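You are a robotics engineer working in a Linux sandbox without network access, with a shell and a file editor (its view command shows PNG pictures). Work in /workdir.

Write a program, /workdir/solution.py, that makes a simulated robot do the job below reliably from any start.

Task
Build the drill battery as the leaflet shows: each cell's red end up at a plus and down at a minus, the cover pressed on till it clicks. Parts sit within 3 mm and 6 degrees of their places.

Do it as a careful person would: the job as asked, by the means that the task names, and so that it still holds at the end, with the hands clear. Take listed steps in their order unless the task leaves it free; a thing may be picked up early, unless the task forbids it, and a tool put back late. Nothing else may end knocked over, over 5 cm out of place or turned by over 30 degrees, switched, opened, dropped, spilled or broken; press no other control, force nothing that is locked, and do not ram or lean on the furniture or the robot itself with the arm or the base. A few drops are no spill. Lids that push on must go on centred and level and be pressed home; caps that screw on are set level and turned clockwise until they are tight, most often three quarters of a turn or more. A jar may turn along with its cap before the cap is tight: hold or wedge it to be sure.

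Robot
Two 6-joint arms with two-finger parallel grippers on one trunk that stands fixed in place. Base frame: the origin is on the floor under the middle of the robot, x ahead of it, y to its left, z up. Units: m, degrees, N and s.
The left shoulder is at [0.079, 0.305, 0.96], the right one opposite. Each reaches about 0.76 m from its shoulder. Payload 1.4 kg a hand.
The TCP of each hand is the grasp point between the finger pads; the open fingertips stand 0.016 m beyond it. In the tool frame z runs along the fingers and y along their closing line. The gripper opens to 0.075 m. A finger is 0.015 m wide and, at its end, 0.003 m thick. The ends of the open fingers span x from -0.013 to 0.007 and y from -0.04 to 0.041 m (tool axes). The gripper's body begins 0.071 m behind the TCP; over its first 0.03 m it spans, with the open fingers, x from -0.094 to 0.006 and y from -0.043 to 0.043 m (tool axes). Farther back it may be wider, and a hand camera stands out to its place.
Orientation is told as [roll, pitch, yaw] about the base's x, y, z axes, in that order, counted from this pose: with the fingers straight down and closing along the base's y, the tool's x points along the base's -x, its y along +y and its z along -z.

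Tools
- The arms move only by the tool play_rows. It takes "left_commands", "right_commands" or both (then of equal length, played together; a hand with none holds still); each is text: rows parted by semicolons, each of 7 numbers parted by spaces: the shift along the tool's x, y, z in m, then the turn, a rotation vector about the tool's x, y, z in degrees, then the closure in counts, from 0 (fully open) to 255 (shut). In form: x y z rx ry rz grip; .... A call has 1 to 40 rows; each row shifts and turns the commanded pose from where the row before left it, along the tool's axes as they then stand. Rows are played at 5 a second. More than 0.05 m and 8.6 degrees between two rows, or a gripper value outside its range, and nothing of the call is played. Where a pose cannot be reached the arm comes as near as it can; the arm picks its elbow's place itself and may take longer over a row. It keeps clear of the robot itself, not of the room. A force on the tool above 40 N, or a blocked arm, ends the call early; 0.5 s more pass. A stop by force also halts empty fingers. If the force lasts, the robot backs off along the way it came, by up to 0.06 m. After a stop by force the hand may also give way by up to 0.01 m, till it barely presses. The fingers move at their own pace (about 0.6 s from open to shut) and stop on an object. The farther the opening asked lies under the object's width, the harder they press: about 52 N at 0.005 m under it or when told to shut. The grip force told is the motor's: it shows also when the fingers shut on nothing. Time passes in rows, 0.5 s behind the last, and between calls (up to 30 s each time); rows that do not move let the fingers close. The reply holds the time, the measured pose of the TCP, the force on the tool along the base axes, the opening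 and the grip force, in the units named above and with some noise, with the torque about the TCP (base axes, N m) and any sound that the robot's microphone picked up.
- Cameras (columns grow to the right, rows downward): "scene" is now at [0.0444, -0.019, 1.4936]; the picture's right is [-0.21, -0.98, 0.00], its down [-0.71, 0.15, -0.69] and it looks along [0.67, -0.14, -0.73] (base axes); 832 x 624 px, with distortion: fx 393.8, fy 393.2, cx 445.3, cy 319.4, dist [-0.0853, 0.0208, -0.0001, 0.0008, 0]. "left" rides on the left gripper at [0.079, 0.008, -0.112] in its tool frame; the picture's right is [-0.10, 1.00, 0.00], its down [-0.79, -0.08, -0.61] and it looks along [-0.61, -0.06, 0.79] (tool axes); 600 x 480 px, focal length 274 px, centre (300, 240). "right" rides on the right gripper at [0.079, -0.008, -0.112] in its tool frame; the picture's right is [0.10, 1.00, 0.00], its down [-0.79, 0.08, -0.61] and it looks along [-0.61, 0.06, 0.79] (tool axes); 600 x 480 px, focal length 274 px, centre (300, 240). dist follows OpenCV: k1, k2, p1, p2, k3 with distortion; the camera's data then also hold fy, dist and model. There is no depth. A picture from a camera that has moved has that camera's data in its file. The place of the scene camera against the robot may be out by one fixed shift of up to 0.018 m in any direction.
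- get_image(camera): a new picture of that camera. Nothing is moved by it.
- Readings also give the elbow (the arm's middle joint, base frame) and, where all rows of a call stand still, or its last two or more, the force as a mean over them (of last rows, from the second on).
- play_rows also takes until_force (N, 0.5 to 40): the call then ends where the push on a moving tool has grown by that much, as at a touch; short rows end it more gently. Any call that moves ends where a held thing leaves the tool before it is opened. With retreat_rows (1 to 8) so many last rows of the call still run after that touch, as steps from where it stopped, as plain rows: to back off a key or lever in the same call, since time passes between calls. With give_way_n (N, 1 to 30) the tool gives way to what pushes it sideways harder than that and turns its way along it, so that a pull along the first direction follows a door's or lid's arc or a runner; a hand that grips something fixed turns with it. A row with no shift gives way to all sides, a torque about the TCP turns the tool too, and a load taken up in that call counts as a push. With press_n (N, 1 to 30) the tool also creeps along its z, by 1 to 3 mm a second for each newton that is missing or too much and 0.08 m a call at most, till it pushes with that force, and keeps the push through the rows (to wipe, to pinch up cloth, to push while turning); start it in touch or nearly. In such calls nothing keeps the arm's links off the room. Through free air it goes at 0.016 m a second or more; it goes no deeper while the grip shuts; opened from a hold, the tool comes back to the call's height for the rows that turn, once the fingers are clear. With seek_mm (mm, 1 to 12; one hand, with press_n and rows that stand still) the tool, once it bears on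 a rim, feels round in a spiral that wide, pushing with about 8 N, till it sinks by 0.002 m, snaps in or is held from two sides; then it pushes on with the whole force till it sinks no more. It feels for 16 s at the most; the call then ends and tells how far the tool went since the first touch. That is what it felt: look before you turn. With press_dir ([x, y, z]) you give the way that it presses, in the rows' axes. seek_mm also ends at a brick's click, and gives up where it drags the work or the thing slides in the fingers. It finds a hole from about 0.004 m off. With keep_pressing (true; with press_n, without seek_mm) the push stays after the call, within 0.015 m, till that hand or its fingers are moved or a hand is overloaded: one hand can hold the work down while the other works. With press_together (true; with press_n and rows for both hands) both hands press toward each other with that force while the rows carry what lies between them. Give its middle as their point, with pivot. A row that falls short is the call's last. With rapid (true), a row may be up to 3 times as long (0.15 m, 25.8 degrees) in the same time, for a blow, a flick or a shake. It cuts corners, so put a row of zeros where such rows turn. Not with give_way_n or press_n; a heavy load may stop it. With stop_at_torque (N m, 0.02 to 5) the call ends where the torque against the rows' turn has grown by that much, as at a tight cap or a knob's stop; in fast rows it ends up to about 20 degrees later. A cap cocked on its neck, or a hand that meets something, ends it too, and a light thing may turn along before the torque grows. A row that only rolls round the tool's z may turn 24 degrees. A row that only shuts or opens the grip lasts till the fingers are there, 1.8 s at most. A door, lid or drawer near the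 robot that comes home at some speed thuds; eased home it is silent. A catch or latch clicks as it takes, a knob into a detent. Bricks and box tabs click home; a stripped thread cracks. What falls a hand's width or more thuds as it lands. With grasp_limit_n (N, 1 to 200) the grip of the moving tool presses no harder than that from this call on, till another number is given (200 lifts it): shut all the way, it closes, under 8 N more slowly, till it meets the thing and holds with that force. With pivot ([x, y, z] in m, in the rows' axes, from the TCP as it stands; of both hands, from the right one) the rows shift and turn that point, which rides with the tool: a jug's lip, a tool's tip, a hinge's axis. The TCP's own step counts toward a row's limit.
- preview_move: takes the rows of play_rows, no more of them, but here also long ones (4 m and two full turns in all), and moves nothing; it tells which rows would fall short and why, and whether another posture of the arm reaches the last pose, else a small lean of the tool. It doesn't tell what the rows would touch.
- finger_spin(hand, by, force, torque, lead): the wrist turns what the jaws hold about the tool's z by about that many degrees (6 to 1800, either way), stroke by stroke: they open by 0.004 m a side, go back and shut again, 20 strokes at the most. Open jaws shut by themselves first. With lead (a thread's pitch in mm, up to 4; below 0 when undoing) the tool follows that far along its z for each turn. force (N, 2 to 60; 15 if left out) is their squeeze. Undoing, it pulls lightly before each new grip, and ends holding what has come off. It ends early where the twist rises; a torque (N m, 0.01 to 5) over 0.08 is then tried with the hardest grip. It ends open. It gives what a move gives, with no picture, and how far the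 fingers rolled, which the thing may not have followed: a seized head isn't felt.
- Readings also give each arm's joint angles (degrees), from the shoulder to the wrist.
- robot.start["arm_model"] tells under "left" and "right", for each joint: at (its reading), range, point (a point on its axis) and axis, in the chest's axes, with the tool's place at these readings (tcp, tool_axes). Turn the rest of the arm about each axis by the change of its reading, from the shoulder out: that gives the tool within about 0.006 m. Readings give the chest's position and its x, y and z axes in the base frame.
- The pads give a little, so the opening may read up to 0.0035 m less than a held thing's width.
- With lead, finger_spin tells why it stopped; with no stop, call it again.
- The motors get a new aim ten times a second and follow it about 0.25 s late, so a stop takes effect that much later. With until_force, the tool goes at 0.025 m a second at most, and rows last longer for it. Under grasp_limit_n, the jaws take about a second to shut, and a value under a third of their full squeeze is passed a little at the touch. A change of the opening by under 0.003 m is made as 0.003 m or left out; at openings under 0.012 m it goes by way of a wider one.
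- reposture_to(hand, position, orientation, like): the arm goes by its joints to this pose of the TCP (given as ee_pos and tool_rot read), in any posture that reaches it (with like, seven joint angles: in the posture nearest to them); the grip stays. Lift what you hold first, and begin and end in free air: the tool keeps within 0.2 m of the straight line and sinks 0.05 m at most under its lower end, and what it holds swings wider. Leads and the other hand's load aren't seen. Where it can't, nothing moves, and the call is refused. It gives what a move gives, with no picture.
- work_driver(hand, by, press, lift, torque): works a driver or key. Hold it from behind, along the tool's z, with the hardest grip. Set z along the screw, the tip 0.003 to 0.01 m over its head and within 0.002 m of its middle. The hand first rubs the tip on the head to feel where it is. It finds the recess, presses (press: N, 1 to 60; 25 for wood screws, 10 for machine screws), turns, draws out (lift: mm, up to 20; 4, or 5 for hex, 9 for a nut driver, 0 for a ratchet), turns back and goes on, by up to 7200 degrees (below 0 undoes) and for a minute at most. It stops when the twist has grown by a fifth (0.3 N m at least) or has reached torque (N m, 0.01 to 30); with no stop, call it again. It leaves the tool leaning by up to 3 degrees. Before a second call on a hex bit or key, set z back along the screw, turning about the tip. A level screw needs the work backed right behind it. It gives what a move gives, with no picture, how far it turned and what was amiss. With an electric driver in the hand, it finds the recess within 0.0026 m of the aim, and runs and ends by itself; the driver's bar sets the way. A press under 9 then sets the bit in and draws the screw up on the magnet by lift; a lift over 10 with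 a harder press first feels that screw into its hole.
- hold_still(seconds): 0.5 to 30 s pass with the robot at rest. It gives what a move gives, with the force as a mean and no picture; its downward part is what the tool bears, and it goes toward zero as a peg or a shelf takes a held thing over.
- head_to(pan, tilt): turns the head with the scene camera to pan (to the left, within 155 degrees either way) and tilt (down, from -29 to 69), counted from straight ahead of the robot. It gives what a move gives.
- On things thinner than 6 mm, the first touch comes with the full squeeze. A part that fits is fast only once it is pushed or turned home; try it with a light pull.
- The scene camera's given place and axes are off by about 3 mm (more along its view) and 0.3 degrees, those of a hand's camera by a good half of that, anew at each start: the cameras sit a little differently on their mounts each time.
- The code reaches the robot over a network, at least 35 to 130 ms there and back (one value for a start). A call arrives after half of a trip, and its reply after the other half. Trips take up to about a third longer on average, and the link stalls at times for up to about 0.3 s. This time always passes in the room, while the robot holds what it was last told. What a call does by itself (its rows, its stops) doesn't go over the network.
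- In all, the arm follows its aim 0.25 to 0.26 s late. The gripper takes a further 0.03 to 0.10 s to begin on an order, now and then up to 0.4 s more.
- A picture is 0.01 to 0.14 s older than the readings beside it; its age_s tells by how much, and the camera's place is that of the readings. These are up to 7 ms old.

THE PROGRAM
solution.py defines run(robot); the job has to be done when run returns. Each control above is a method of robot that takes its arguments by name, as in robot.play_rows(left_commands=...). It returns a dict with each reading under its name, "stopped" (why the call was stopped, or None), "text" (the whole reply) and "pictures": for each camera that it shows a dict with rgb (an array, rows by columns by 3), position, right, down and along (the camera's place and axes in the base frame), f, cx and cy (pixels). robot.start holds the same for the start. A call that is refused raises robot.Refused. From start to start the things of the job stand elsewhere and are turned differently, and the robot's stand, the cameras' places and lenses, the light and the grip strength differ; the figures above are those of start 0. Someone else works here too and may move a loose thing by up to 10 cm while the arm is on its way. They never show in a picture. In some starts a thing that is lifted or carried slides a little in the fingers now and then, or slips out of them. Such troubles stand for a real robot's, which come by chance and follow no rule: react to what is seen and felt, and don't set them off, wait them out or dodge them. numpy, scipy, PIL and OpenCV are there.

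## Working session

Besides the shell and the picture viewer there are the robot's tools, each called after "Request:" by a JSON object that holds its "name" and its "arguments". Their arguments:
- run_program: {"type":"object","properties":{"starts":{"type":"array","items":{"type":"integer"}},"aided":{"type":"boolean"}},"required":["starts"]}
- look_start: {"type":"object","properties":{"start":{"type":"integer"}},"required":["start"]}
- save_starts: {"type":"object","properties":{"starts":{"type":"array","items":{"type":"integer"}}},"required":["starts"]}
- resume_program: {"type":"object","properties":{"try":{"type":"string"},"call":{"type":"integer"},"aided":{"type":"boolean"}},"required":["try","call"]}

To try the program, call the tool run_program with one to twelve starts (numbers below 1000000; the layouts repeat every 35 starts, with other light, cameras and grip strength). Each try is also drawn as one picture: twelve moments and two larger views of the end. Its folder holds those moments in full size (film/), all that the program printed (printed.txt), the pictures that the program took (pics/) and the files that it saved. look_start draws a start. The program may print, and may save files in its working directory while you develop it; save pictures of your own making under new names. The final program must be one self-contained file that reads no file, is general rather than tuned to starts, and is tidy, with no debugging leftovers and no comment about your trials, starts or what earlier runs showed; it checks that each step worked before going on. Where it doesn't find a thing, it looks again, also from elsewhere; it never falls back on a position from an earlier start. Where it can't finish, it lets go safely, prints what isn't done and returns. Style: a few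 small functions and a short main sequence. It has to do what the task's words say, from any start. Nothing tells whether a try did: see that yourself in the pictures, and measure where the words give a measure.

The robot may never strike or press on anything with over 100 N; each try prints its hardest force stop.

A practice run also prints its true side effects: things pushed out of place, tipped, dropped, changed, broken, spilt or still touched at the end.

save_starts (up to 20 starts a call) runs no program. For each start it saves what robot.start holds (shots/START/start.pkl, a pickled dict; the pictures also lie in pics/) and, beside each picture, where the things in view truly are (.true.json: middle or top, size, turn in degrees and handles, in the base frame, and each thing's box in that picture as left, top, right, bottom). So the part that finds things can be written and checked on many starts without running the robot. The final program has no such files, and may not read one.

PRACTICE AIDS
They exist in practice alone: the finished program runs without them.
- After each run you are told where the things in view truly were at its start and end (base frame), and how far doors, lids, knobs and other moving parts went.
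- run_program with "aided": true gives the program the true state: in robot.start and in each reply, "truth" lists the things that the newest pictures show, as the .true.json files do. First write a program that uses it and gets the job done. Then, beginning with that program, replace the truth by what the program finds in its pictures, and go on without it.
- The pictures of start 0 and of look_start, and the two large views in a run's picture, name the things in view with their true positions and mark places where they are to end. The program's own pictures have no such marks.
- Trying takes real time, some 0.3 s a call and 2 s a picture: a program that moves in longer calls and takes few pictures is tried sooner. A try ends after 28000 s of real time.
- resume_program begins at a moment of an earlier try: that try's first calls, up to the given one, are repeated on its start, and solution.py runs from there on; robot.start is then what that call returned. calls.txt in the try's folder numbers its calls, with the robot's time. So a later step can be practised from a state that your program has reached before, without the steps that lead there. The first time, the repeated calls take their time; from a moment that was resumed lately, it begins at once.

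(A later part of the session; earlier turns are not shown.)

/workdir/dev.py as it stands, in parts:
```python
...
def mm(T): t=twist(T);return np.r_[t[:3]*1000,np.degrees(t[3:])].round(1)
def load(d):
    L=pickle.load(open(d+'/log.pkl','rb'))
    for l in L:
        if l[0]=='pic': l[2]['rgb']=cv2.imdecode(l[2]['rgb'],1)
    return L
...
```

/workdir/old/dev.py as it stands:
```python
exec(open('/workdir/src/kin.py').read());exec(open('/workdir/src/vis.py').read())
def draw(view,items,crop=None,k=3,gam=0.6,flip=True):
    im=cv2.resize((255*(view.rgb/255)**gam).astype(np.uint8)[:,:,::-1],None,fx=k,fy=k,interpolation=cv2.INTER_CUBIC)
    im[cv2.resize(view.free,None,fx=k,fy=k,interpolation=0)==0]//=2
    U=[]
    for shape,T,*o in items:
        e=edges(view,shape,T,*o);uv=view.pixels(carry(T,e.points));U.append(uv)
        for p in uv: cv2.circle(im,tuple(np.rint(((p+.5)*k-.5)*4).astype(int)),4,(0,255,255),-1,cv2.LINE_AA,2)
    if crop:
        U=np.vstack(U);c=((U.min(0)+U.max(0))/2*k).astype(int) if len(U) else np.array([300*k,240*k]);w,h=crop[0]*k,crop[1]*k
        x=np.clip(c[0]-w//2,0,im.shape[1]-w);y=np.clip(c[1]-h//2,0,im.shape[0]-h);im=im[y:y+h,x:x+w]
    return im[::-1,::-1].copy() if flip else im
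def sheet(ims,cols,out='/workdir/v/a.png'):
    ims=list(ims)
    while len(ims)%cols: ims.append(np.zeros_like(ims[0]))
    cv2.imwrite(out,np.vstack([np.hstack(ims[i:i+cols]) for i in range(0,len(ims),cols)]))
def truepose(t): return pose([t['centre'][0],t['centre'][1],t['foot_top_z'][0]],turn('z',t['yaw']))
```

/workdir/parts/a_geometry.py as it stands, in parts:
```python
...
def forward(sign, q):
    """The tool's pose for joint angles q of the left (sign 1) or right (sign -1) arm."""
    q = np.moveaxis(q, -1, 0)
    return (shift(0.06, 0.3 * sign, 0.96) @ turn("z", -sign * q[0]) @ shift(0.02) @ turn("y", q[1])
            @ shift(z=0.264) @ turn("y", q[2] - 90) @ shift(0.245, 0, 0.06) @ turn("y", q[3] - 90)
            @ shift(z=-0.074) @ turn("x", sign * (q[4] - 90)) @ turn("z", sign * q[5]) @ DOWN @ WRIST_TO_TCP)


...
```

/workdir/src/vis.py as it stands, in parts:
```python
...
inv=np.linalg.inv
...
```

```bash
cd /workdir && cat dev.py t15.py t16.py t17.py t9.py; ls runs | tail -40
```

```text
import pickle,sys,glob,os,json,time
for _f in sorted(glob.glob('/workdir/parts/[a-y]_*.py')): exec(compile(open(_f).read(),_f,'exec'))
np.set_printoptions(precision=4,suppress=True,linewidth=170)
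def draw(view,items,crop=None,k=3,gam=0.6,flip=True,gap=0.002):
    im=cv2.resize((255*(view.rgb/255)**gam).astype(np.uint8)[:,:,::-1],None,fx=k,fy=k,interpolation=cv2.INTER_CUBIC)
    m=cv2.resize(view.free,None,fx=k,fy=k,interpolation=0)==0
    im[m]=im[m]*[1,.7,.7]
    U=[]
    for shape,T,*o in items:
        e=visible_edges(view,shape,T,o[0] if o else (),gap);uv=view.pixels(carry(T,e.points));U.append(uv)
        for p in uv: cv2.circle(im,tuple(np.rint(((p+.5)*k-.5)*4).astype(int)),3 if k>1 else 1,(0,255,255),-1,cv2.LINE_AA,2)
    if crop:
        U=np.vstack(U) if U else [];c=((U.min(0)+U.max(0))/2*k).astype(int) if len(U) else np.array([300*k,240*k],int);w,h=int(crop[0]*k),int(crop[1]*k)
        x=np.clip(c[0]-w//2,0,im.shape[1]-w);y=np.clip(c[1]-h//2,0,im.shape[0]-h);im=im[y:y+h,x:x+w]
    return im[::-1,::-1].copy() if flip else im
def label(im,t): cv2.putText(im,str(t),(4,16),0,0.5,(0,255,255),1,cv2.LINE_AA);return im
def sheet(ims,cols,out='/workdir/v/a.png'):
    ims=list(ims)
    while len(ims)%cols: ims.append(np.zeros_like(ims[0]))
    cv2.imwrite(out,np.vstack([np.hstack(ims[i:i+cols]) for i in range(0,len(ims),cols)]))
def truepose(t): return shift(t['centre'][0],t['centre'][1],t['foot_top_z'][0])@turn('z',t['yaw'] if t['name']!='battery cell' else 0)
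def readpose(r,side): return pose(r[side+'_ee_pos'],Rotation.from_euler('xyz',r[side+'_tool_rot'],degrees=True))@DOWN
def mm(T): t=twist(T);return np.r_[t[:3]*1000,np.degrees(t[3:])].round(1)
def load(d):
    L=pickle.load(open(d+'/log.pkl','rb'))
    for l in L:
        if l[0]=='pic': l[2]['rgb']=cv2.imdecode(l[2]['rgb'],1)
    return L
def surveys(): return sorted(glob.glob('/workdir/runs/008_*')+glob.glob('/workdir/runs/009_*'),key=lambda d:int(d.split('start')[1]))
class FakeRobot:
    def __init__(s,k=0): s.start=pickle.load(open(f'/workdir/shots/{k}/start.pkl','rb'))
KINDS={k.name:k for k in (CASE,BOARD,COVER,MAT,LEAFLET,PLUS_CELL,MINUS_CELL)}
def tilt_of(p): return round(float(np.degrees(np.arccos(-p.grasp[2,2]))*np.sign(-p.grasp[2,0] or 1)*-1))
def note(*a): pass
def keep(*a): pass
def trace(*a): pass
def fits(L,tags=('sight','held')):
    out=[];pic=None
    for l in L:
        if l[0]=='pic': pic=l
        if l[0] in tags:
            out.append(dict(tag=l[0],thing=l[1],arm=l[2],free=l[3],fit=Fit(*l[4]),rough=Fit(*l[5]),prior=l[6],call=l[-1],pic=pic[2],truth=pic[3]))
    return out
def view_of(f):
    v=View(f['pic']);v.free=np.unpackbits(f['free']).reshape(v.free.shape);return v
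def thing_of(f):
    t=Thing(KINDS[f['thing']['kind']],f['thing']['pose']);t.parts=[(KINDS[k],s) for k,s in f['thing']['parts']];return t
from dev import *
L=load(sys.argv[1]);a,b=map(int,sys.argv[2:4])
for l in L:
    if l[0]=='play' and a<=l[-1]<=b:
        s=1 if l[1]=='left' else -1
        print(l[-1],l[1],'q',l[2].round(2),'aim-q',(l[3]-l[2]).round(2),'tcp',(forward(s,l[2])[:3,3]*1000).round(1),'d',((forward(s,l[3])-forward(s,l[2]))[:3,3]*1000).round(1),l[4])
from dev import *
L=load(sys.argv[1]);a,b=map(int,sys.argv[2:4])
for l in L:
    if not a<=l[-1]<=b: continue
    if l[0]=='settle': print(l[-1],'miss',l[3].round(2))
    if l[0]=='play': q=l[2];aim=l[3]
    if l[0]=='follow': print('   want',(l[4]-l[3]).round(2),'got',(q-l[3]).round(2),'lead',(aim-l[4]).round(2),'drag',l[2].round(2))
from dev import *
L=load(sys.argv[1]);a,b=map(int,sys.argv[2:4])
# cumulative correction of aim, and implied lead
off={'left':np.zeros(6),'right':np.zeros(6)}
np.set_printoptions(precision=2,suppress=True,linewidth=200,formatter={'float':lambda x:'%6.2f'%x})
for l in L:
    if l[0]=='play': q=l[2];aim=l[3];F=l[4]
    if l[0]=='follow' and a<=l[-1]<=b:
        s=1 if l[1]=='left' else -1
        print(l[-1],l[1][0],'q',q[1:4],'want',(l[4]-l[3]),'miss',(q-l[4]),'mm',((forward(s,q)-forward(s,l[4]))[:3,3]*1000))
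from dev import *
# t9.py RUN:call ... ; draws logged fits
ims=[];Ls={}
for a in sys.argv[1:]:
    if a.startswith('runs'): r=a;Ls.setdefault(r,fits(load(r)));continue
    c=int(a);G=[f for f in Ls[r] if f['call']==c];v=view_of(G[0])
    items=[(thing_of(f).shape(),f['fit'].pose) for f in G]
    ims.append(label(draw(v,items[:1] if os.environ.get('ONE') else items,(210,200) if os.environ.get('ONE') else (320,240),3 if os.environ.get('ONE') else 2),c))
sheet(ims,2)
007_start18
008_start0
008_start1
008_start2
008_start3
008_start4
008_start5
008_start6
008_start7
008_start8
008_start9
009_start11
009_start13
009_start14
009_start15
009_start17
009_start18
009_start19
010_start8
011_start8
012_start3
012_start8
013_start8
014_start18
014_start2
014_start5
014_start8
015_start17
016_start0
016_start1
016_start10
016_start11
016_start13
016_start17
016_start18
016_start3
016_start4
016_start6
016_start7
016_start9
```

```bash
cd /workdir && for k in 0 1 4 6 7 9 11 13 18 3 10 17; do echo "start $k blocked $(grep -c BLOCKED runs/016_start$k/notes.txt) setbacks $(grep -c SETBACK runs/016_start$k/notes.txt) last $(tail -1 runs/016_start$k/notes.txt | cut -c1-80)"; done; for k in 2 5 8 18; do echo "014 start $k blocked $(grep -c BLOCKED runs/014_start$k/notes.txt) $(tail -1 runs/014_start$k/notes.txt | cut -c1-80)"; done; grep -n "BLOCKED\|== take\|SETBACK" runs/016_start9/notes.txt | cut -c1-150 | head -60
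```

```text
start 0 blocked 17 setbacks 0 last [515 608] travel right arch 3 gap 0.008 [-50.  -5. 103.  72.  90.   0.]
start 1 blocked 19 setbacks 1 last [519 661] travel right arch 0 gap 0.006 [-50.  -5. 103.  72.  90.   0.]
start 4 blocked 5 setbacks 1 last [384 568] travel right arch 0 gap 0.011 [-50.  -5. 103.  72.  90.   0.]
start 6 blocked 0 setbacks 0 last [352 478] travel right arch 3 gap 0.009 [-50.  -5. 103.  72.  90.   0.]
start 7 blocked 12 setbacks 0 last [371 499] travel right arch 0 gap 0.013 [-50.  -5. 103.  72.  90.   0.]
start 9 blocked 44 setbacks 5 last [1094 1261] travel right arch 0 gap 0.010 [-50.  -5. 103.  72.  90.   0.]
start 11 blocked 20 setbacks 1 last [603 723] travel right arch 0 gap 0.005 [-50.  -5. 103.  72.  90.   0.]
start 13 blocked 5 setbacks 0 last [348 499] travel left arch 3 gap 0.012 [-50.  -5. 103.  72.  90.   0.]
start 18 blocked 29 setbacks 5 last [631 893] travel left arch 0 gap 0.008 [-50.  -5. 103.  72.  90.   0.]
start 3 blocked 0 setbacks 8 last [145 290] SETBACK the cell with its red end up is not where it was
start 10 blocked 21 setbacks 12 last [647 1064] SETBACK the cell with its red end down is not where it was
start 17 blocked 40 setbacks 9 last [469 726] SETBACK the cell with its red end down does not go in
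014 start 2 blocked 1 [168 248] held d down 0.63 0.19 [ 5.4  0.8 -4.1  0.3 -0.1 -0. ]
014 start 5 blocked 1 [317 438] aim [-0.   0.3 -0.2 -0.3 -0.4  0. ]
014 start 8 blocked 0 [249 398] held end up 0.61 0.24 [-0.7  0.   0.  -0.  -0.  -0. ]
014 start 18 blocked 0 [177 289] sight end up 0.11 0.01 [ 8.8 -6.2  8.9  0.   0.  -0. ]
7:[4 8] == take case right cost 0.9 Grip(point=(-68, 0, 45), heading=0, width=0.008, opening=0.032) tilt 15 [502.7  30.8 743.    0.    0.   49.6] [481
28:[26 56] == take cell with its red end down right cost 0.3 Grip(point=(0, 0, 38), heading=0, width=0.022, opening=0.046) tilt 15 [ 472.1 -271.6  742
53:[46 87] == take cell with its red end up left cost 0.4 Grip(point=(0, 0, 38), heading=0, width=0.022, opening=0.046) tilt 15 [472.4 324.  742.    0
87:[73 128] == take cell with its red end down left cost 0.4 Grip(point=(0, 0, 38), heading=0, width=0.022, opening=0.046) tilt 15 [466.5 213.3 742.  
109:[91 150] == take cell with its red end up left cost 0.5 Grip(point=(0, 0, 38), heading=0, width=0.022, opening=0.046) tilt 20 [564.5 293.4 742.   
134:[112 175] == take cell with its red end down left cost 0.8 Grip(point=(0, 0, 38), heading=0, width=0.022, opening=0.046) tilt 25 [469.5 268.2 742.
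165:[138 206] == take cell with its red end up left cost 1.4 Grip(point=(0, 0, 38), heading=0, width=0.022, opening=0.046) tilt 25 [617.8 227.  742.  
196:[162 234] BLOCKED [ 3.2  3.5 25.8 -0.   0.1  0.7] [-0.4  0.   0.3  0.   0.   0. ]
210:[172 242] BLOCKED [ 5.7  4.4 25.8  0.4 -0.9 -0.1] [-0.3  0.   0.2  0.   0.   0. ]
224:[184 253] BLOCKED [ 6.   6.3 25.8  0.7 -0.9 -0. ] [-0.3  0.   0.3  0.   0.   0. ]
232:[188 257] BLOCKED [ 6.   5.7 25.8  0.6 -0.9  0.2] [-0.3  0.   0.2  0.   0.   0. ]
246:[197 265] BLOCKED [ 9.1  6.3 25.8  0.8 -1.1  0. ] [-0.1  0.   0.   0.   0.   0. ]
248:[198 266] BLOCKED [ 7.3  4.2 36.9  0.8 -1.3 -0.1] [-0.1  0.   0.   0.   0.   0. ]
250:[199 268] BLOCKED [ 6.   4.1 56.4  0.9 -1.2  0. ] [-0.1  0.   0.   0.   0.   0. ]
262:[207 275] BLOCKED [ 8.5  7.  57.1  1.  -1.3 -0. ] [-0.1  0.   0.   0.   0.   0. ]
273:[214 280] SETBACK the cell with its red end up does not go in
299:[233 316] BLOCKED [ 8.1  1.3 25.8 -0.1 -1.2 -0. ] [ 1.1 -0.1 -1.   0.   0.   0. ]
310:[239 321] BLOCKED [ 6.6  0.2 25.8 -0.1 -1.4  0.1] [ 1.2 -0.1 -1.2  0.   0.   0. ]
321:[246 328] BLOCKED [ 4.4  0.7 25.8  0.  -1.1 -0.1] [ 1.3 -0.1 -1.2  0.   0.   0. ]
335:[257 338] BLOCKED [ 4.6  1.8 25.8  0.2 -0.9  0.4] [ 1.1 -0.1 -1.   0.   0.   0. ]
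346:[266 347] == take cell with its red end down right cost 1.4 Grip(point=(0, 0, 38), heading=0, width=0.022, opening=0.046) tilt 20 [ 471.9 -163.7  
372:[287 378] == take cell with its red end up right cost 1.4 Grip(point=(0, 0, 38), heading=0, width=0.022, opening=0.046) tilt 20 [ 472.6 -219.4  74
397:[309 404] == take cell with its red end down right cost 1.5 Grip(point=(0, 0, 38), heading=0, width=0.022, opening=0.046) tilt 20 [ 532.3 -163.2  
422:[328 425] BLOCKED [ 2.3 -0.3 25.8 -0.  -0.2 -0.1] [ 0.7  0.  -0.7  0.   0.   0. ]
436:[343 439] == take cell with its red end up right cost 1.7 Grip(point=(0, 0, 38), heading=0, width=0.022, opening=0.046) tilt 25 [ 588.9 -244.3  74
470:[371 469] BLOCKED [ 0.4 -0.2 25.8 -0.2 -0.3 -0.2] [-0.7 -0.   0.6  0.   0.   0. ]
484:[385 482] == take link board left cost 0.6 Grip(point=(-25, 0, 36), heading=270, width=0.021, opening=0.044) tilt 10 [371.2 286.6 740.    0.    0.
514:[411 520] BLOCKED [ 6.1 -3.1 10.7 -0.5 -1.2  0.2] [0. 0. 0. 0. 0. 0.]
526:[427 535] BLOCKED [ 8.1 -5.2 11.8 -0.8 -1.6  0.1] [0. 0. 0. 0. 0. 0.]
538:[453 561] BLOCKED [11.2 -6.6  7.3 -0.7 -2.2 -0. ] [0. 0. 0. 0. 0. 0.]
550:[479 586] BLOCKED [ 7.3 -5.2 10.6 -0.5 -1.4 -0.1] [0. 0. 0. 0. 0. 0.]
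562:[505 611] BLOCKED [ 8.5 -3.5  6.5  0.1 -2.1 -0.1] [0. 0. 0. 0. 0. 0.]
574:[521 627] BLOCKED [ 2.7 -2.   9.5 -0.3 -0.5  0.1] [0. 0. 0. 0. 0. 0.]
586:[531 636] BLOCKED [ 1.8 -2.4  9.3 -0.4 -0.3 -0. ] [0. 0. 0. 0. 0. 0.]
597:[538 641] SETBACK the link board does not go in
623:[569 687] BLOCKED [-0.   0.6  7.9  0.2  0.3  0.2] [0. 0. 0. 0. 0. 0.]
635:[590 707] BLOCKED [ 3.1 -1.8  8.8 -0.2 -0.4  0.2] [0. 0. 0. 0. 0. 0.]
647:[616 732] BLOCKED [12.5 -7.3  6.9 -0.9 -2.3 -0. ] [0. 0. 0. 0. 0. 0.]
659:[642 757] BLOCKED [11.  -7.5  7.2 -1.  -1.8  0.2] [0. 0. 0. 0. 0. 0.]
671:[668 782] BLOCKED [12.7 -6.3  7.4 -1.  -2.3  0. ] [0. 0. 0. 0. 0. 0.]
683:[684 798] BLOCKED [ 3.2 -3.4  9.9 -0.7 -0.8 -0.1] [0. 0. 0. 0. 0. 0.]
685:[685 798] BLOCKED [ 7.3 -5.9 18.4 -1.4 -1.6 -0.1] [0. 0. 0. 0. 0. 0.]
706:[726 837] SETBACK the link board does not go in
714:[738 864] == take link board left cost 1.4 Grip(point=(-25, 0, 36), heading=270, width=0.021, opening=0.044) tilt 25 [374.3 287.2 739.2   0.5  -1.
743:[764 894] BLOCKED [ 3.9 -2.9  8.5 -0.1 -0.5  0.2] [0. 0. 0. 0. 0. 0.]
755:[780 909] BLOCKED [ 7.6 -4.6 10.  -0.5 -0.7  0.1] [0. 0. 0. 0. 0. 0.]
767:[793 921] BLOCKED [10.4 -6.9  7.6 -0.7 -1.6 -0.1] [0. 0. 0. 0. 0. 0.]
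779:[806 934] BLOCKED [11.8 -6.2  8.1 -0.8 -1.8  0.2] [0. 0. 0. 0. 0. 0.]
791:[818 945] BLOCKED [10.1 -6.5  8.5 -0.7 -1.4 -0. ] [0. 0. 0. 0. 0. 0.]
803:[837 963] BLOCKED [ 7.1 -4.2 10.6 -0.7 -1.1  0.2] [0. 0. 0. 0. 0. 0.]
812:[843 969] BLOCKED [ 8.2 -4.8 10.7 -0.9 -1.5  0.1] [0. 0. 0. 0. 0. 0.]
823:[853 978] SETBACK the link board does not go in
849:[873 1014] BLOCKED [ 8.2 -5.   8.3 -0.7 -1.1 -0.2] [0. 0. 0. 0. 0. 0.]
861:[887 1027] BLOCKED [11.4 -5.9  7.8 -0.8 -1.8 -0.1] [0. 0. 0. 0. 0. 0.]
873:[906 1045] BLOCKED [ 6.7 -4.  10.  -0.6 -0.8  0. ] [0. 0. 0. 0. 0. 0.]
885:[919 1057] BLOCKED [11.7 -6.9  7.9 -0.9 -1.8  0. ] [0. 0. 0. 0. 0. 0.]
897:[932 1069] BLOCKED [10.  -5.5 11.9 -0.8 -1.5 -0.2] [0. 0. 0. 0. 0. 0.]
909:[946 1082] BLOCKED [11.8 -6.   7.8 -0.8 -1.8 -0.4] [0. 0. 0. 0. 0. 0.]
921:[959 1095] BLOCKED [11.1 -6.9  8.2 -0.8 -1.6 -0.2] [0. 0. 0. 0. 0. 0.]
932:[973 1107] SETBACK the link board does not go in
```

```bash
cd /workdir && sed -n 165,215p runs/016_start9/notes.txt | cut -c1-170; python t17.py runs/016_start9 138 175
```

```text
[138 206] == take cell with its red end up left cost 1.4 Grip(point=(0, 0, 38), heading=0, width=0.022, opening=0.046) tilt 25 [617.8 227.  742.    0.    0.  -15. ] [433.
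[138 206] travel left arch 0 gap 0.032 [ 5. 52. 59. 40. 83. -6.]
[140 210] sight end up 0.80 0.80 [ 7.6  4.2 -6.8  0.   0.   0. ]
[142 212] sight end up 0.79 0.76 [-0.5 -0.3  0.2  0.1  0.  -0. ]
[143 213] reach [ 0.6 -1.6  0.6  0.2 -0.2  0. ]
[143 213] grasp [ 0.6 -1.6  0.6  0.2 -0.2  0. ]
[144 215] width 0.0211
[146 217] held end up 0.77 0.61 [-2.9 -1.3  0.9  0.5  0.2 -0. ]
[146 217] travel left arch 0 gap 0.018 [ 37.  36.  83.  36.  71. -32.]
[148 220] held end up 0.81 0.60 [ 0.2 -0.  -0.3  0.   0.3 -0. ]
[148 220] sight case 0.86 0.54 [-0.8 -1.  -0.1 -0.4 -0.1 -0. ]
[149 222] gate 1 [-0.1 -0.7 49.4 -0.   0.2 -0.3] [7.4, -6.1, -1.7]
[150 222] held end up 0.81 0.60 [ 0.1  0.  -0.2  0.1  0.1 -0. ]
[150 222] sight case 0.85 0.53 [ 0.3  0.9 -0.7 -0.  -0.   0.1]
[150 222] aim [ 2.  -0.1 50.2  0.1  0.4 -0.3]
[153 225] held end up 0.81 0.59 [ 0.1 -0.  -0.1 -0.   0.1  0. ]
[153 225] sight case 0.85 0.54 [-1.  -0.7 -0.7  0.   0.2 -0.1]
[153 225] aim [ 0.9  1.6 50.1  0.4  0.6  0.5]
[154 227] gate 2 [ 1.  -0.2 28.3  0.   0.1 -0. ] [-0.4, -1.3, 3.1]
[155 227] held end up 0.73 0.57 [ 0.1 -0.  -0.1 -0.   0.   0. ]
[155 227] sight case 0.84 0.54 [-0.2  0.1 -0.8 -0.2 -0.1 -0. ]
[155 227] aim [ 2.4  1.  29.1  0.1  0.3 -0. ]
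[158 230] held end up 0.71 0.55 [ 0.1 -0.1 -0.  -0.   0.   0. ]
[158 230] sight case 0.82 0.56 [-0.4 -0.4  0.7 -0.2 -0.1 -0. ]
[158 230] aim [ 0.6  1.2 28.6 -0.5  1.   2.9]
[160 231] held end up 0.71 0.52 [ 0.  -0.  -0.  -0.1 -0.   0. ]
[160 231] sight case 0.83 0.56 [ 0.1 -0.1 -0.1  0.2  0.   0. ]
[160 231] aim [-0.3  0.5 28.6 -1.   1.1  4.6]
[161 234] gate 3 [ 2.5  2.6 24.4 -0.1 -0.2  0.7] [3.4, -2.1, 9.8]
[162 234] held end up 0.70 0.58 [ 0.  -0.  -0.  -0.1  0.   0. ]
[162 234] sight case 0.83 0.54 [ 0.3 -0.1 -1.1 -0.3  0.  -0. ]
[162 234] BLOCKED [ 3.2  3.5 25.8 -0.   0.1  0.7] [-0.4  0.   0.3  0.   0.   0. ]
[163 235] gate 2 [ 2.   3.6 28.3  0.3 -0.2  0. ] [9.1, -6.4, -3.1]
[164 235] held end up 0.71 0.56 [ 0.  -0.1 -0.  -0.   0.   0. ]
[164 235] sight case 0.82 0.53 [ 0.5  0.4  2.3  0.1 -0.1  0.2]
[164 235] aim [ 3.3  3.7 26.2  0.2 -0.3 -0.1]
[167 238] held end up 0.73 0.59 [ 0.  0. -0.  0.  0. -0.]
[167 238] sight case 0.82 0.54 [ 0.2  0.3 -0.5 -0.1  0.  -0.1]
[167 238] aim [ 1.7  0.4 28.6  0.3 -0.3 -3.5]
[170 240] held end up 0.73 0.57 [ 0.  -0.1  0.  -0.  -0.   0. ]
[170 240] sight case 0.83 0.55 [-0.3 -0.8 -0.  -0.   0.  -0. ]
[170 240] aim [ 0.7  1.  28.7  0.2 -0.  -2.8]
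[171 242] gate 3 [ 4.5  2.8 24.4  0.3 -0.9 -0.1] [2.0, 0.7, 5.9]
[172 242] held end up 0.73 0.57 [ 0.  -0.1  0.  -0.  -0.   0. ]
[172 242] sight case 0.83 0.54 [-0.8 -0.3 -1.6  0.   0.1  0. ]
[172 242] BLOCKED [ 5.7  4.4 25.8  0.4 -0.9 -0.1] [-0.3  0.   0.2  0.   0.   0. ]
[173 244] gate 2 [ 1.9  2.1 32.7  0.1 -0.6  0.2] [10.0, -5.5, -2.9]
[174 244] held end up 0.74 0.57 [ 0.1 -0.  -0.  -0.1  0.   0. ]
[174 244] sight case 0.83 0.54 [ 0.9  0.2  2.4  0.  -0.1  0. ]
[174 244] aim [ 3.   2.1 30.7 -0.  -0.6  0.2]
[177 246] held end up 0.75 0.57 [ 0.  0. -0.  0. -0. -0.]
139 l q [ 51.50  59.21  39.34] want [-26.88   2.14  -4.50   1.65 -10.34 -24.43] miss [ -0.13  -0.21  -0.00  -0.17  -0.31   0.13] mm [  1.05   0.16   2.26]
141 l q [ 56.06  60.09  33.88] want [ -0.17   4.83   0.28  -4.68   0.24  -0.41] miss [  0.15  -0.23   0.52  -0.69  -0.09   0.14] mm [  0.52  -1.87   0.25]
143 l q [ 58.08  62.88  29.31] want [ -0.12   2.05   2.47  -4.14   0.15  -0.07] miss [  0.10  -0.21   0.64  -0.58  -0.19   0.08] mm [ -0.67  -1.50  -0.75]
145 l q [ 55.41  55.98  39.91] want [  0.00  -3.95  -6.47  10.42   0.00   0.00] miss [  0.00   1.27  -0.27   0.13  -0.05   0.03] mm [ -1.74  -0.03 -10.69]
147 l q [ 36.68  82.29  36.52] want [ 32.03 -19.76  27.39  -4.14 -11.51 -26.14] miss [  0.32   0.96  -0.94   0.58   0.36   0.34] mm [ -0.43  -2.00  -3.56]
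149 l q [ 36.62  86.72  31.22] want [ -0.44  -0.45   5.26  -5.96  -0.91  -0.24] miss [  0.09   0.05  -0.23   0.40   0.02  -0.19] mm [ -0.68  -0.23   0.35]
151 l q [ 36.67  86.67  31.24] want [  0.00   0.00   0.00   0.00   0.92   2.46] miss [  0.01  -0.27   0.55  -0.27  -0.41  -0.00] mm [ -2.04  -0.10  -0.27]
152 l q [ 36.65  86.68  31.19] want [  0.00   0.00   0.00   0.00   0.00  -2.00] miss [  0.03  -0.02   0.01  -0.05   0.00   0.23] mm [ -0.18  -0.30   0.14]
154 l q [ 38.47  89.04  26.88] want [ -0.24   1.19   3.15  -4.52  -0.89  -0.47] miss [  0.15   0.30  -0.25  -0.00   0.14   0.07] mm [  0.01  -1.16  -1.19]
156 l q [ 38.43  89.00  26.84] want [  0.00   0.00   0.00   0.00   1.10   3.90] miss [  0.03  -0.29   0.38  -0.16  -0.08   0.25] mm [ -1.26   0.16   0.55]
157 l q [ 38.39  89.04  26.84] want [  0.00   0.00   0.00   0.00   0.00  -1.13] miss [  0.01  -0.04   0.05  -0.01  -0.08   0.01] mm [ -0.33  -0.13   0.14]
159 l q [ 38.36  89.09  26.80] want [  0.00   0.00   0.00   0.00   0.27   1.82] miss [  0.06  -0.32   0.54  -0.25   0.23  -0.14] mm [ -0.91   0.96  -0.03]
161 l q [ 38.90  89.45  25.43] want [ -0.11   0.52   2.45  -3.20  -1.55  -4.59] miss [ -0.12  -0.32  -1.51   1.54   0.04   0.61] mm [  3.12  -1.37   8.56]
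163 l q [ 38.44  89.67  25.41] want [  0.04  -1.30   1.34   0.03  -0.24  -0.58] miss [ -0.16   0.54  -0.57  -0.30   0.05  -0.17] mm [  3.76  -0.88  -1.04]
165 l q [ 37.90  89.89  26.60] want [  0.00  -0.57   0.00   1.24   0.00   0.96] miss [ -0.04  -0.21   0.66  -0.23  -0.08   0.00] mm [ -1.87   1.57  -1.41]
166 l q [ 37.99  89.86  26.59] want [  0.00   0.00   0.00   0.00  -1.05  -4.30] miss [  0.01   0.09  -0.04  -0.01  -0.07   0.03] mm [ -0.19  -0.24  -0.50]
168 l q [ 38.00  89.80  26.68] want [  0.00   0.00   0.00   0.00   0.71   2.39] miss [ -0.02  -0.25   0.42  -0.12  -0.37  -0.00] mm [ -1.76   0.20   0.17]
169 l q [ 37.92  89.88  26.63] want [  0.00   0.00   0.00   0.00   0.00  -1.73] miss [  0.03  -0.08   0.08  -0.05  -0.04   0.15] mm [ -0.40  -0.26   0.33]
171 l q [ 38.49  90.31  24.08] want [  0.16   0.80   1.88  -3.32   0.88   2.92] miss [ -0.08  -0.60  -0.83   0.51  -0.31  -0.03] mm [  3.30  -2.70   8.76]
173 l q [ 37.59  90.03  25.61] want [  0.14  -0.96   0.47   1.43   0.34   0.12] miss [ -0.19  -0.29  -0.14  -0.21  -0.24   0.16] mm [  2.29  -0.71   3.46]
175 l q [ 37.59  90.16  26.61] want [  0.00   0.00   0.00   0.79   0.00  -0.25] miss [ -0.10  -0.26   0.64  -0.04  -0.18  -0.11] mm [ -2.07   2.06  -1.10]
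```

```bash
cd /workdir && cat > t23.py <<'EOF'
from dev import *
np.set_printoptions(precision=2,suppress=True,linewidth=200)
for r in sys.argv[1:]:
    L=pickle.load(open(r+'/log.pkl','rb'))
    last={};way={};D={'left':[],'right':[]};mount={}
    for l in L:
        if l[0]=='play': last[l[1]]=(l[2],l[-1])
        if l[0]=='pic' and l[1] in last and last[l[1]][1]==l[-1]-1:
            pic=l
        if l[0] in('sight','held') and l[2]['side'] in last and last[l[2]['side']][1]==l[-1]-1:
            a=l[2];s=1 if a['side']=='left' else -1
            D[a['side']].append(mm(inv(forward(s,last[a['side']][0]))@forward(s,a['q'])));mount[a['side']]=a['mount']
    for s in D:
        if D[s]: print(r[5:],s,len(D[s]),np.median(D[s],0),np.std(D[s],0),mm(mount[s]))
EOF
python t23.py runs/014_* runs/016_*
```

```text
014_start18 left 53 [-0.8 -0.2  0.1  0.   0.   0.1] [0.51 0.25 0.14 0.05 0.05 0.07] [  79.2    6.3 -112.3  -28.4  -31.3   91.8]
014_start18 right 37 [-0.4  1.2 -0.3  0.   0.   0. ] [0.44 0.75 0.32 0.04 0.05 0.04] [  80.1   -8.  -111.2  -30.5  -27.8   81.2]
014_start2 left 28 [ 0.9   2.    0.25 -0.1  -0.1   0.  ] [0.56 0.77 0.26 0.05 0.05 0.06] [  77.2    7.4 -112.1  -28.4  -31.5   91.8]
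014_start2 right 56 [ 1.9  1.  -0.3 -0.1  0.1  0. ] [0.95 0.46 0.17 0.05 0.07 0.06] [  78.6   -8.8 -111.2  -30.5  -27.8   81. ]
014_start5 left 88 [ 1.2 -0.3 -0.2  0.   0.   0. ] [0.75 0.32 0.24 0.05 0.05 0.05] [  78.3    9.2 -112.1  -28.4  -31.5   91.8]
014_start5 right 97 [ 1.1 -0.7 -0.2  0.1  0.   0. ] [0.42 0.38 0.15 0.05 0.04 0.04] [  77.7   -7.9 -111.2  -30.6  -27.7   81.2]
014_start8 left 24 [-0.9  -0.3  -0.7  -0.05  0.    0.1 ] [0.28 0.22 0.21 0.08 0.08 0.05] [  80.4    7.  -111.9  -28.6  -31.3   91.6]
014_start8 right 103 [ 0.  -0.2 -0.4  0.   0.   0. ] [0.68 0.49 0.33 0.09 0.08 0.06] [  79.6   -7.2 -111.3  -30.7  -27.7   81. ]
016_start0 left 174 [ 1.  -0.3 -0.3  0.1  0.1  0. ] [0.56 0.28 0.39 0.05 0.06 0.04] [  78.8    8.8 -112.2  -28.6  -31.4   91.9]
016_start0 right 144 [ 0.8 -0.5  0.1  0.   0.   0. ] [0.24 0.53 0.22 0.05 0.06 0.04] [  77.9   -7.7 -111.5  -30.6  -27.8   81.2]
016_start1 left 172 [ 0.1 -1.3 -0.4  0.   0.   0. ] [0.28 0.5  0.3  0.06 0.05 0.05] [  79.8    8.7 -112.4  -28.4  -31.3   91.8]
016_start1 right 153 [-0.2 -0.6  0.3  0.   0.   0. ] [0.48 0.3  0.22 0.06 0.06 0.06] [  79.    -6.7 -111.8  -30.5  -27.7   81.1]
016_start10 left 221 [-0.8 -0.3 -0.1  0.   0.   0.1] [0.65 0.49 0.32 0.08 0.06 0.05] [  79.7    6.9 -112.1  -28.4  -31.2   91.7]
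016_start10 right 102 [ 0.   0.2 -0.4  0.  -0.1  0. ] [0.34 0.27 0.24 0.05 0.06 0.05] [  79.5   -7.4 -111.7  -30.6  -27.6   81.2]
016_start11 left 166 [-0.6  0.   0.1  0.   0.   0. ] [0.62 0.35 0.6  0.06 0.05 0.05] [  79.6    6.3 -112.2  -28.4  -31.3   91.8]
016_start11 right 158 [ 0.   0.7 -0.3  0.   0.   0. ] [0.28 0.31 0.29 0.04 0.06 0.05] [  80.2   -7.7 -111.6  -30.6  -27.8   81.1]
016_start13 left 138 [ 0.3  0.  -0.1  0.   0.   0. ] [0.6  0.38 0.33 0.06 0.06 0.06] [  79.1    8.7 -112.3  -28.5  -31.5   91.8]
016_start13 right 62 [ 0.8  -0.7   0.45  0.    0.1  -0.1 ] [0.22 0.22 0.19 0.05 0.05 0.06] [  78.7   -7.3 -111.4  -30.5  -27.9   81.1]
016_start17 left 233 [ 0.9 -0.1 -0.5  0.   0.1  0. ] [0.48 0.46 0.34 0.07 0.08 0.07] [  78.9    8.8 -112.2  -28.4  -31.4   91.7]
016_start18 left 248 [-1.05  0.15  0.1   0.   -0.1   0.1 ] [0.97 0.66 0.2  0.04 0.05 0.06] [  79.2    6.3 -112.3  -28.4  -31.3   91.8]
016_start18 right 112 [ 0.   0.2 -0.3  0.   0.   0. ] [0.46 0.72 0.21 0.05 0.05 0.03] [  80.1   -8.  -111.2  -30.5  -27.8   81.2]
016_start3 right 55 [ 1.  -0.1  0.3  0.   0.1  0. ] [0.56 0.45 0.27 0.07 0.07 0.06] [  78.2   -8.8 -111.5  -30.7  -27.8   81.1]
016_start4 left 93 [ 0.9  1.   0.5  0.1  0.  -0.1] [0.49 0.5  0.35 0.05 0.06 0.05] [  77.2    7.8 -112.1  -28.4  -31.4   91.9]
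016_start4 right 126 [ 0.6 -0.1  0.1  0.   0.   0. ] [0.6  0.29 0.34 0.06 0.06 0.06] [  78.5   -8.6 -111.4  -30.5  -27.7   81.2]
016_start6 left 88 [ 1.3 -0.2 -0.3 -0.1 -0.1  0. ] [0.76 0.25 0.32 0.07 0.06 0.05] [  78.2    9.3 -112.1  -28.4  -31.4   91.7]
016_start6 right 102 [ 1.1 -1.   0.3  0.   0.   0. ] [0.42 0.47 0.2  0.04 0.07 0.05] [  77.6   -7.4 -111.4  -30.6  -27.8   81. ]
016_start7 left 104 [-0.2 -0.4 -0.6  0.   0.   0. ] [0.5  0.48 0.37 0.06 0.05 0.05] [  80.2    7.5 -112.   -28.5  -31.4   91.7]
016_start7 right 112 [-0.65 -0.2   0.4   0.1   0.    0.  ] [0.36 0.29 0.27 0.05 0.05 0.04] [  79.7   -7.  -111.7  -30.7  -27.7   81.1]
016_start9 left 400 [-1.   1.1  0.3  0.   0.   0. ] [0.47 0.55 0.26 0.05 0.04 0.05] [  79.     6.5 -112.1  -28.5  -31.4   91.8]
016_start9 right 104 [ 0.2  0.5 -0.2  0.   0.   0. ] [0.2  0.36 0.19 0.03 0.05 0.05] [  79.8   -8.1 -111.6  -30.5  -27.7   81.1]
```

```bash
cd /workdir && cat t20.py; python - <<'EOF'
import pickle
L=pickle.load(open('runs/016_start9/log.pkl','rb'))
for l in L:
    if l[0]=='pic' and l[-1]==160:
        print(l[2].keys())
        for t in l[3]: print(t)
EOF
sed -n 1,12p runs/016_start9/calls.txt | cut -c1-200
```

```text
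from dev import *
for r in sys.argv[1:]:
    F=fits(load(r));prev=None;rows=[]
    for i,f in enumerate(F):
        if f['tag']!='held' or 'cell' not in f['thing']['kind']: 
            if f['tag']=='sight' and 'cell' in f['thing']['kind'] and rows:
                R=np.array(rows);rows=[];prev=None
                print(r[-7:],name,' '.join('%5.1f'%x for x in R[:,0]-R[0,0]),'|',' '.join('%5.1f'%x for x in R[:,1]-R[0,1]),'|',' '.join('%5.1f'%x for x in R[:,2]-R[0,2]),'| %.2f %.2f'%(R[:,3].min(),R[:,4].min()))
            continue
        t=thing_of(f);v=view_of(f);name=t.kind.name[-4:]
        g=F[i+1] if i+1<len(F) and F[i+1]['call']==f['call'] else None
        others=placed(thing_of(g).shape(),g['prior']) if g else []
        a=refine(v,t.shape(),f['rough'].pose,f['prior'],(0.01,)*5+(0.001,),others,gap=0.001)
        b=refine(v,t.shape(),f['rough'].pose,f['prior'] if prev is None else prev,(0.01 if prev is None else 0.0004,)+(0.01,)*4+(0.001,),others,gap=0.001)
        prev=b.pose
        d=lambda T:1000*norm(T[:3,3])
        rows.append((d(f['fit'].pose),d(a.pose),d(b.pose),f['fit'].score,b.score))
dict_keys(['position', 'right', 'down', 'along', 'f', 'cx', 'cy', 'age_s', 'rgb'])
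{'name': 'battery case', 'centre': [0.482, 0.004, 0.771], 'size': [0.154, 0.06, 0.056], 'yaw': -1.0, 'tilt': 0, 'foot_top_z': [0.743, 0.799]}
{'name': 'battery cell', 'centre': [0.457, 0.017, 0.768], 'size': [0.022, 0.022, 0.043], 'yaw': 87.0, 'tilt': 0, 'foot_top_z': [0.747, 0.79]}
{'name': 'battery cell', 'centre': [0.532, 0.016, 0.768], 'size': [0.022, 0.022, 0.043], 'yaw': 72.0, 'tilt': 180, 'foot_top_z': [0.747, 0.79]}
{'name': 'battery cell', 'centre': [0.482, 0.017, 0.768], 'size': [0.022, 0.022, 0.043], 'yaw': 87.0, 'tilt': 180, 'foot_top_z': [0.747, 0.79]}
{'name': 'battery cell', 'centre': [0.508, 0.015, 0.768], 'size': [0.022, 0.022, 0.043], 'yaw': -36.0, 'tilt': 0, 'foot_top_z': [0.747, 0.79]}
{'name': 'battery cell', 'centre': [0.433, -0.008, 0.797], 'size': [0.022, 0.022, 0.043], 'yaw': -31.0, 'tilt': 1, 'foot_top_z': [0.775, 0.819]}
{'name': 'battery cell', 'centre': [0.475, -0.155, 0.765], 'size': [0.022, 0.022, 0.043], 'yaw': 90.0, 'tilt': 180, 'foot_top_z': [0.744, 0.787]}
{'name': 'battery cell', 'centre': [0.475, -0.21, 0.765], 'size': [0.022, 0.022, 0.043], 'yaw': 90.0, 'tilt': 0, 'foot_top_z': [0.744, 0.787]}
{'name': 'battery cell', 'centre': [0.432, 0.017, 0.768], 'size': [0.022, 0.022, 0.043], 'yaw': 119.0, 'tilt': 180, 'foot_top_z': [0.747, 0.79]}
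{'name': 'battery cell', 'centre': [0.535, -0.155, 0.765], 'size': [0.022, 0.022, 0.043], 'yaw': 90.0, 'tilt': 180, 'foot_top_z': [0.744, 0.787]}
{'name': 'battery cell', 'centre': [0.598, -0.238, 0.761], 'size': [0.022, 0.022, 0.043], 'yaw': -12.0, 'tilt': 0, 'foot_top_z': [0.74, 0.783]}
{'name': 'link board', 'centre': [0.373, 0.295, 0.765], 'size': [0.147, 0.05, 0.05], 'yaw': 94.0, 'tilt': 0, 'foot_top_z': [0.74, 0.79]}
{'name': 'battery cover', 'centre': [0.362, -0.102, 0.77], 'size': [0.154, 0.06, 0.06], 'yaw': -90.0, 'tilt': 0, 'foot_top_z': [0.74, 0.8]}
{'name': 'cell block', 'centre': [0.505, -0.21, 0.748], 'size': [0.16, 0.11, 0.016], 'yaw': -90.0, 'tilt': 0, 'foot_top_z': [0.74, 0.756]}
{'name': 'punch box', 'centre': [0.28, -0.54, 0.748], 'size': [0.105, 0.036, 0.017], 'yaw': -4.0, 'tilt': 0, 'foot_top_z': [0.74, 0.757]}
{'name': 'leaflet', 'centre': [0.726, -0.011, 0.873], 'size': [0.42, 0.193, 0.265], 'yaw': -90.0, 'tilt': 0, 'foot_top_z': [0.74, 1.005]}
1 3.2 s play_rows
2 6.4 s play_rows
3 7.5 s head_to
4 7.5 s get_image
5 23.8 s play_rows
6 23.9 s get_image
7 27.6 s play_rows
8 27.6 s get_image
9 30.1 s play_rows
10 30.2 s get_image
11 31.9 s play_rows
12 32.0 s get_image
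```

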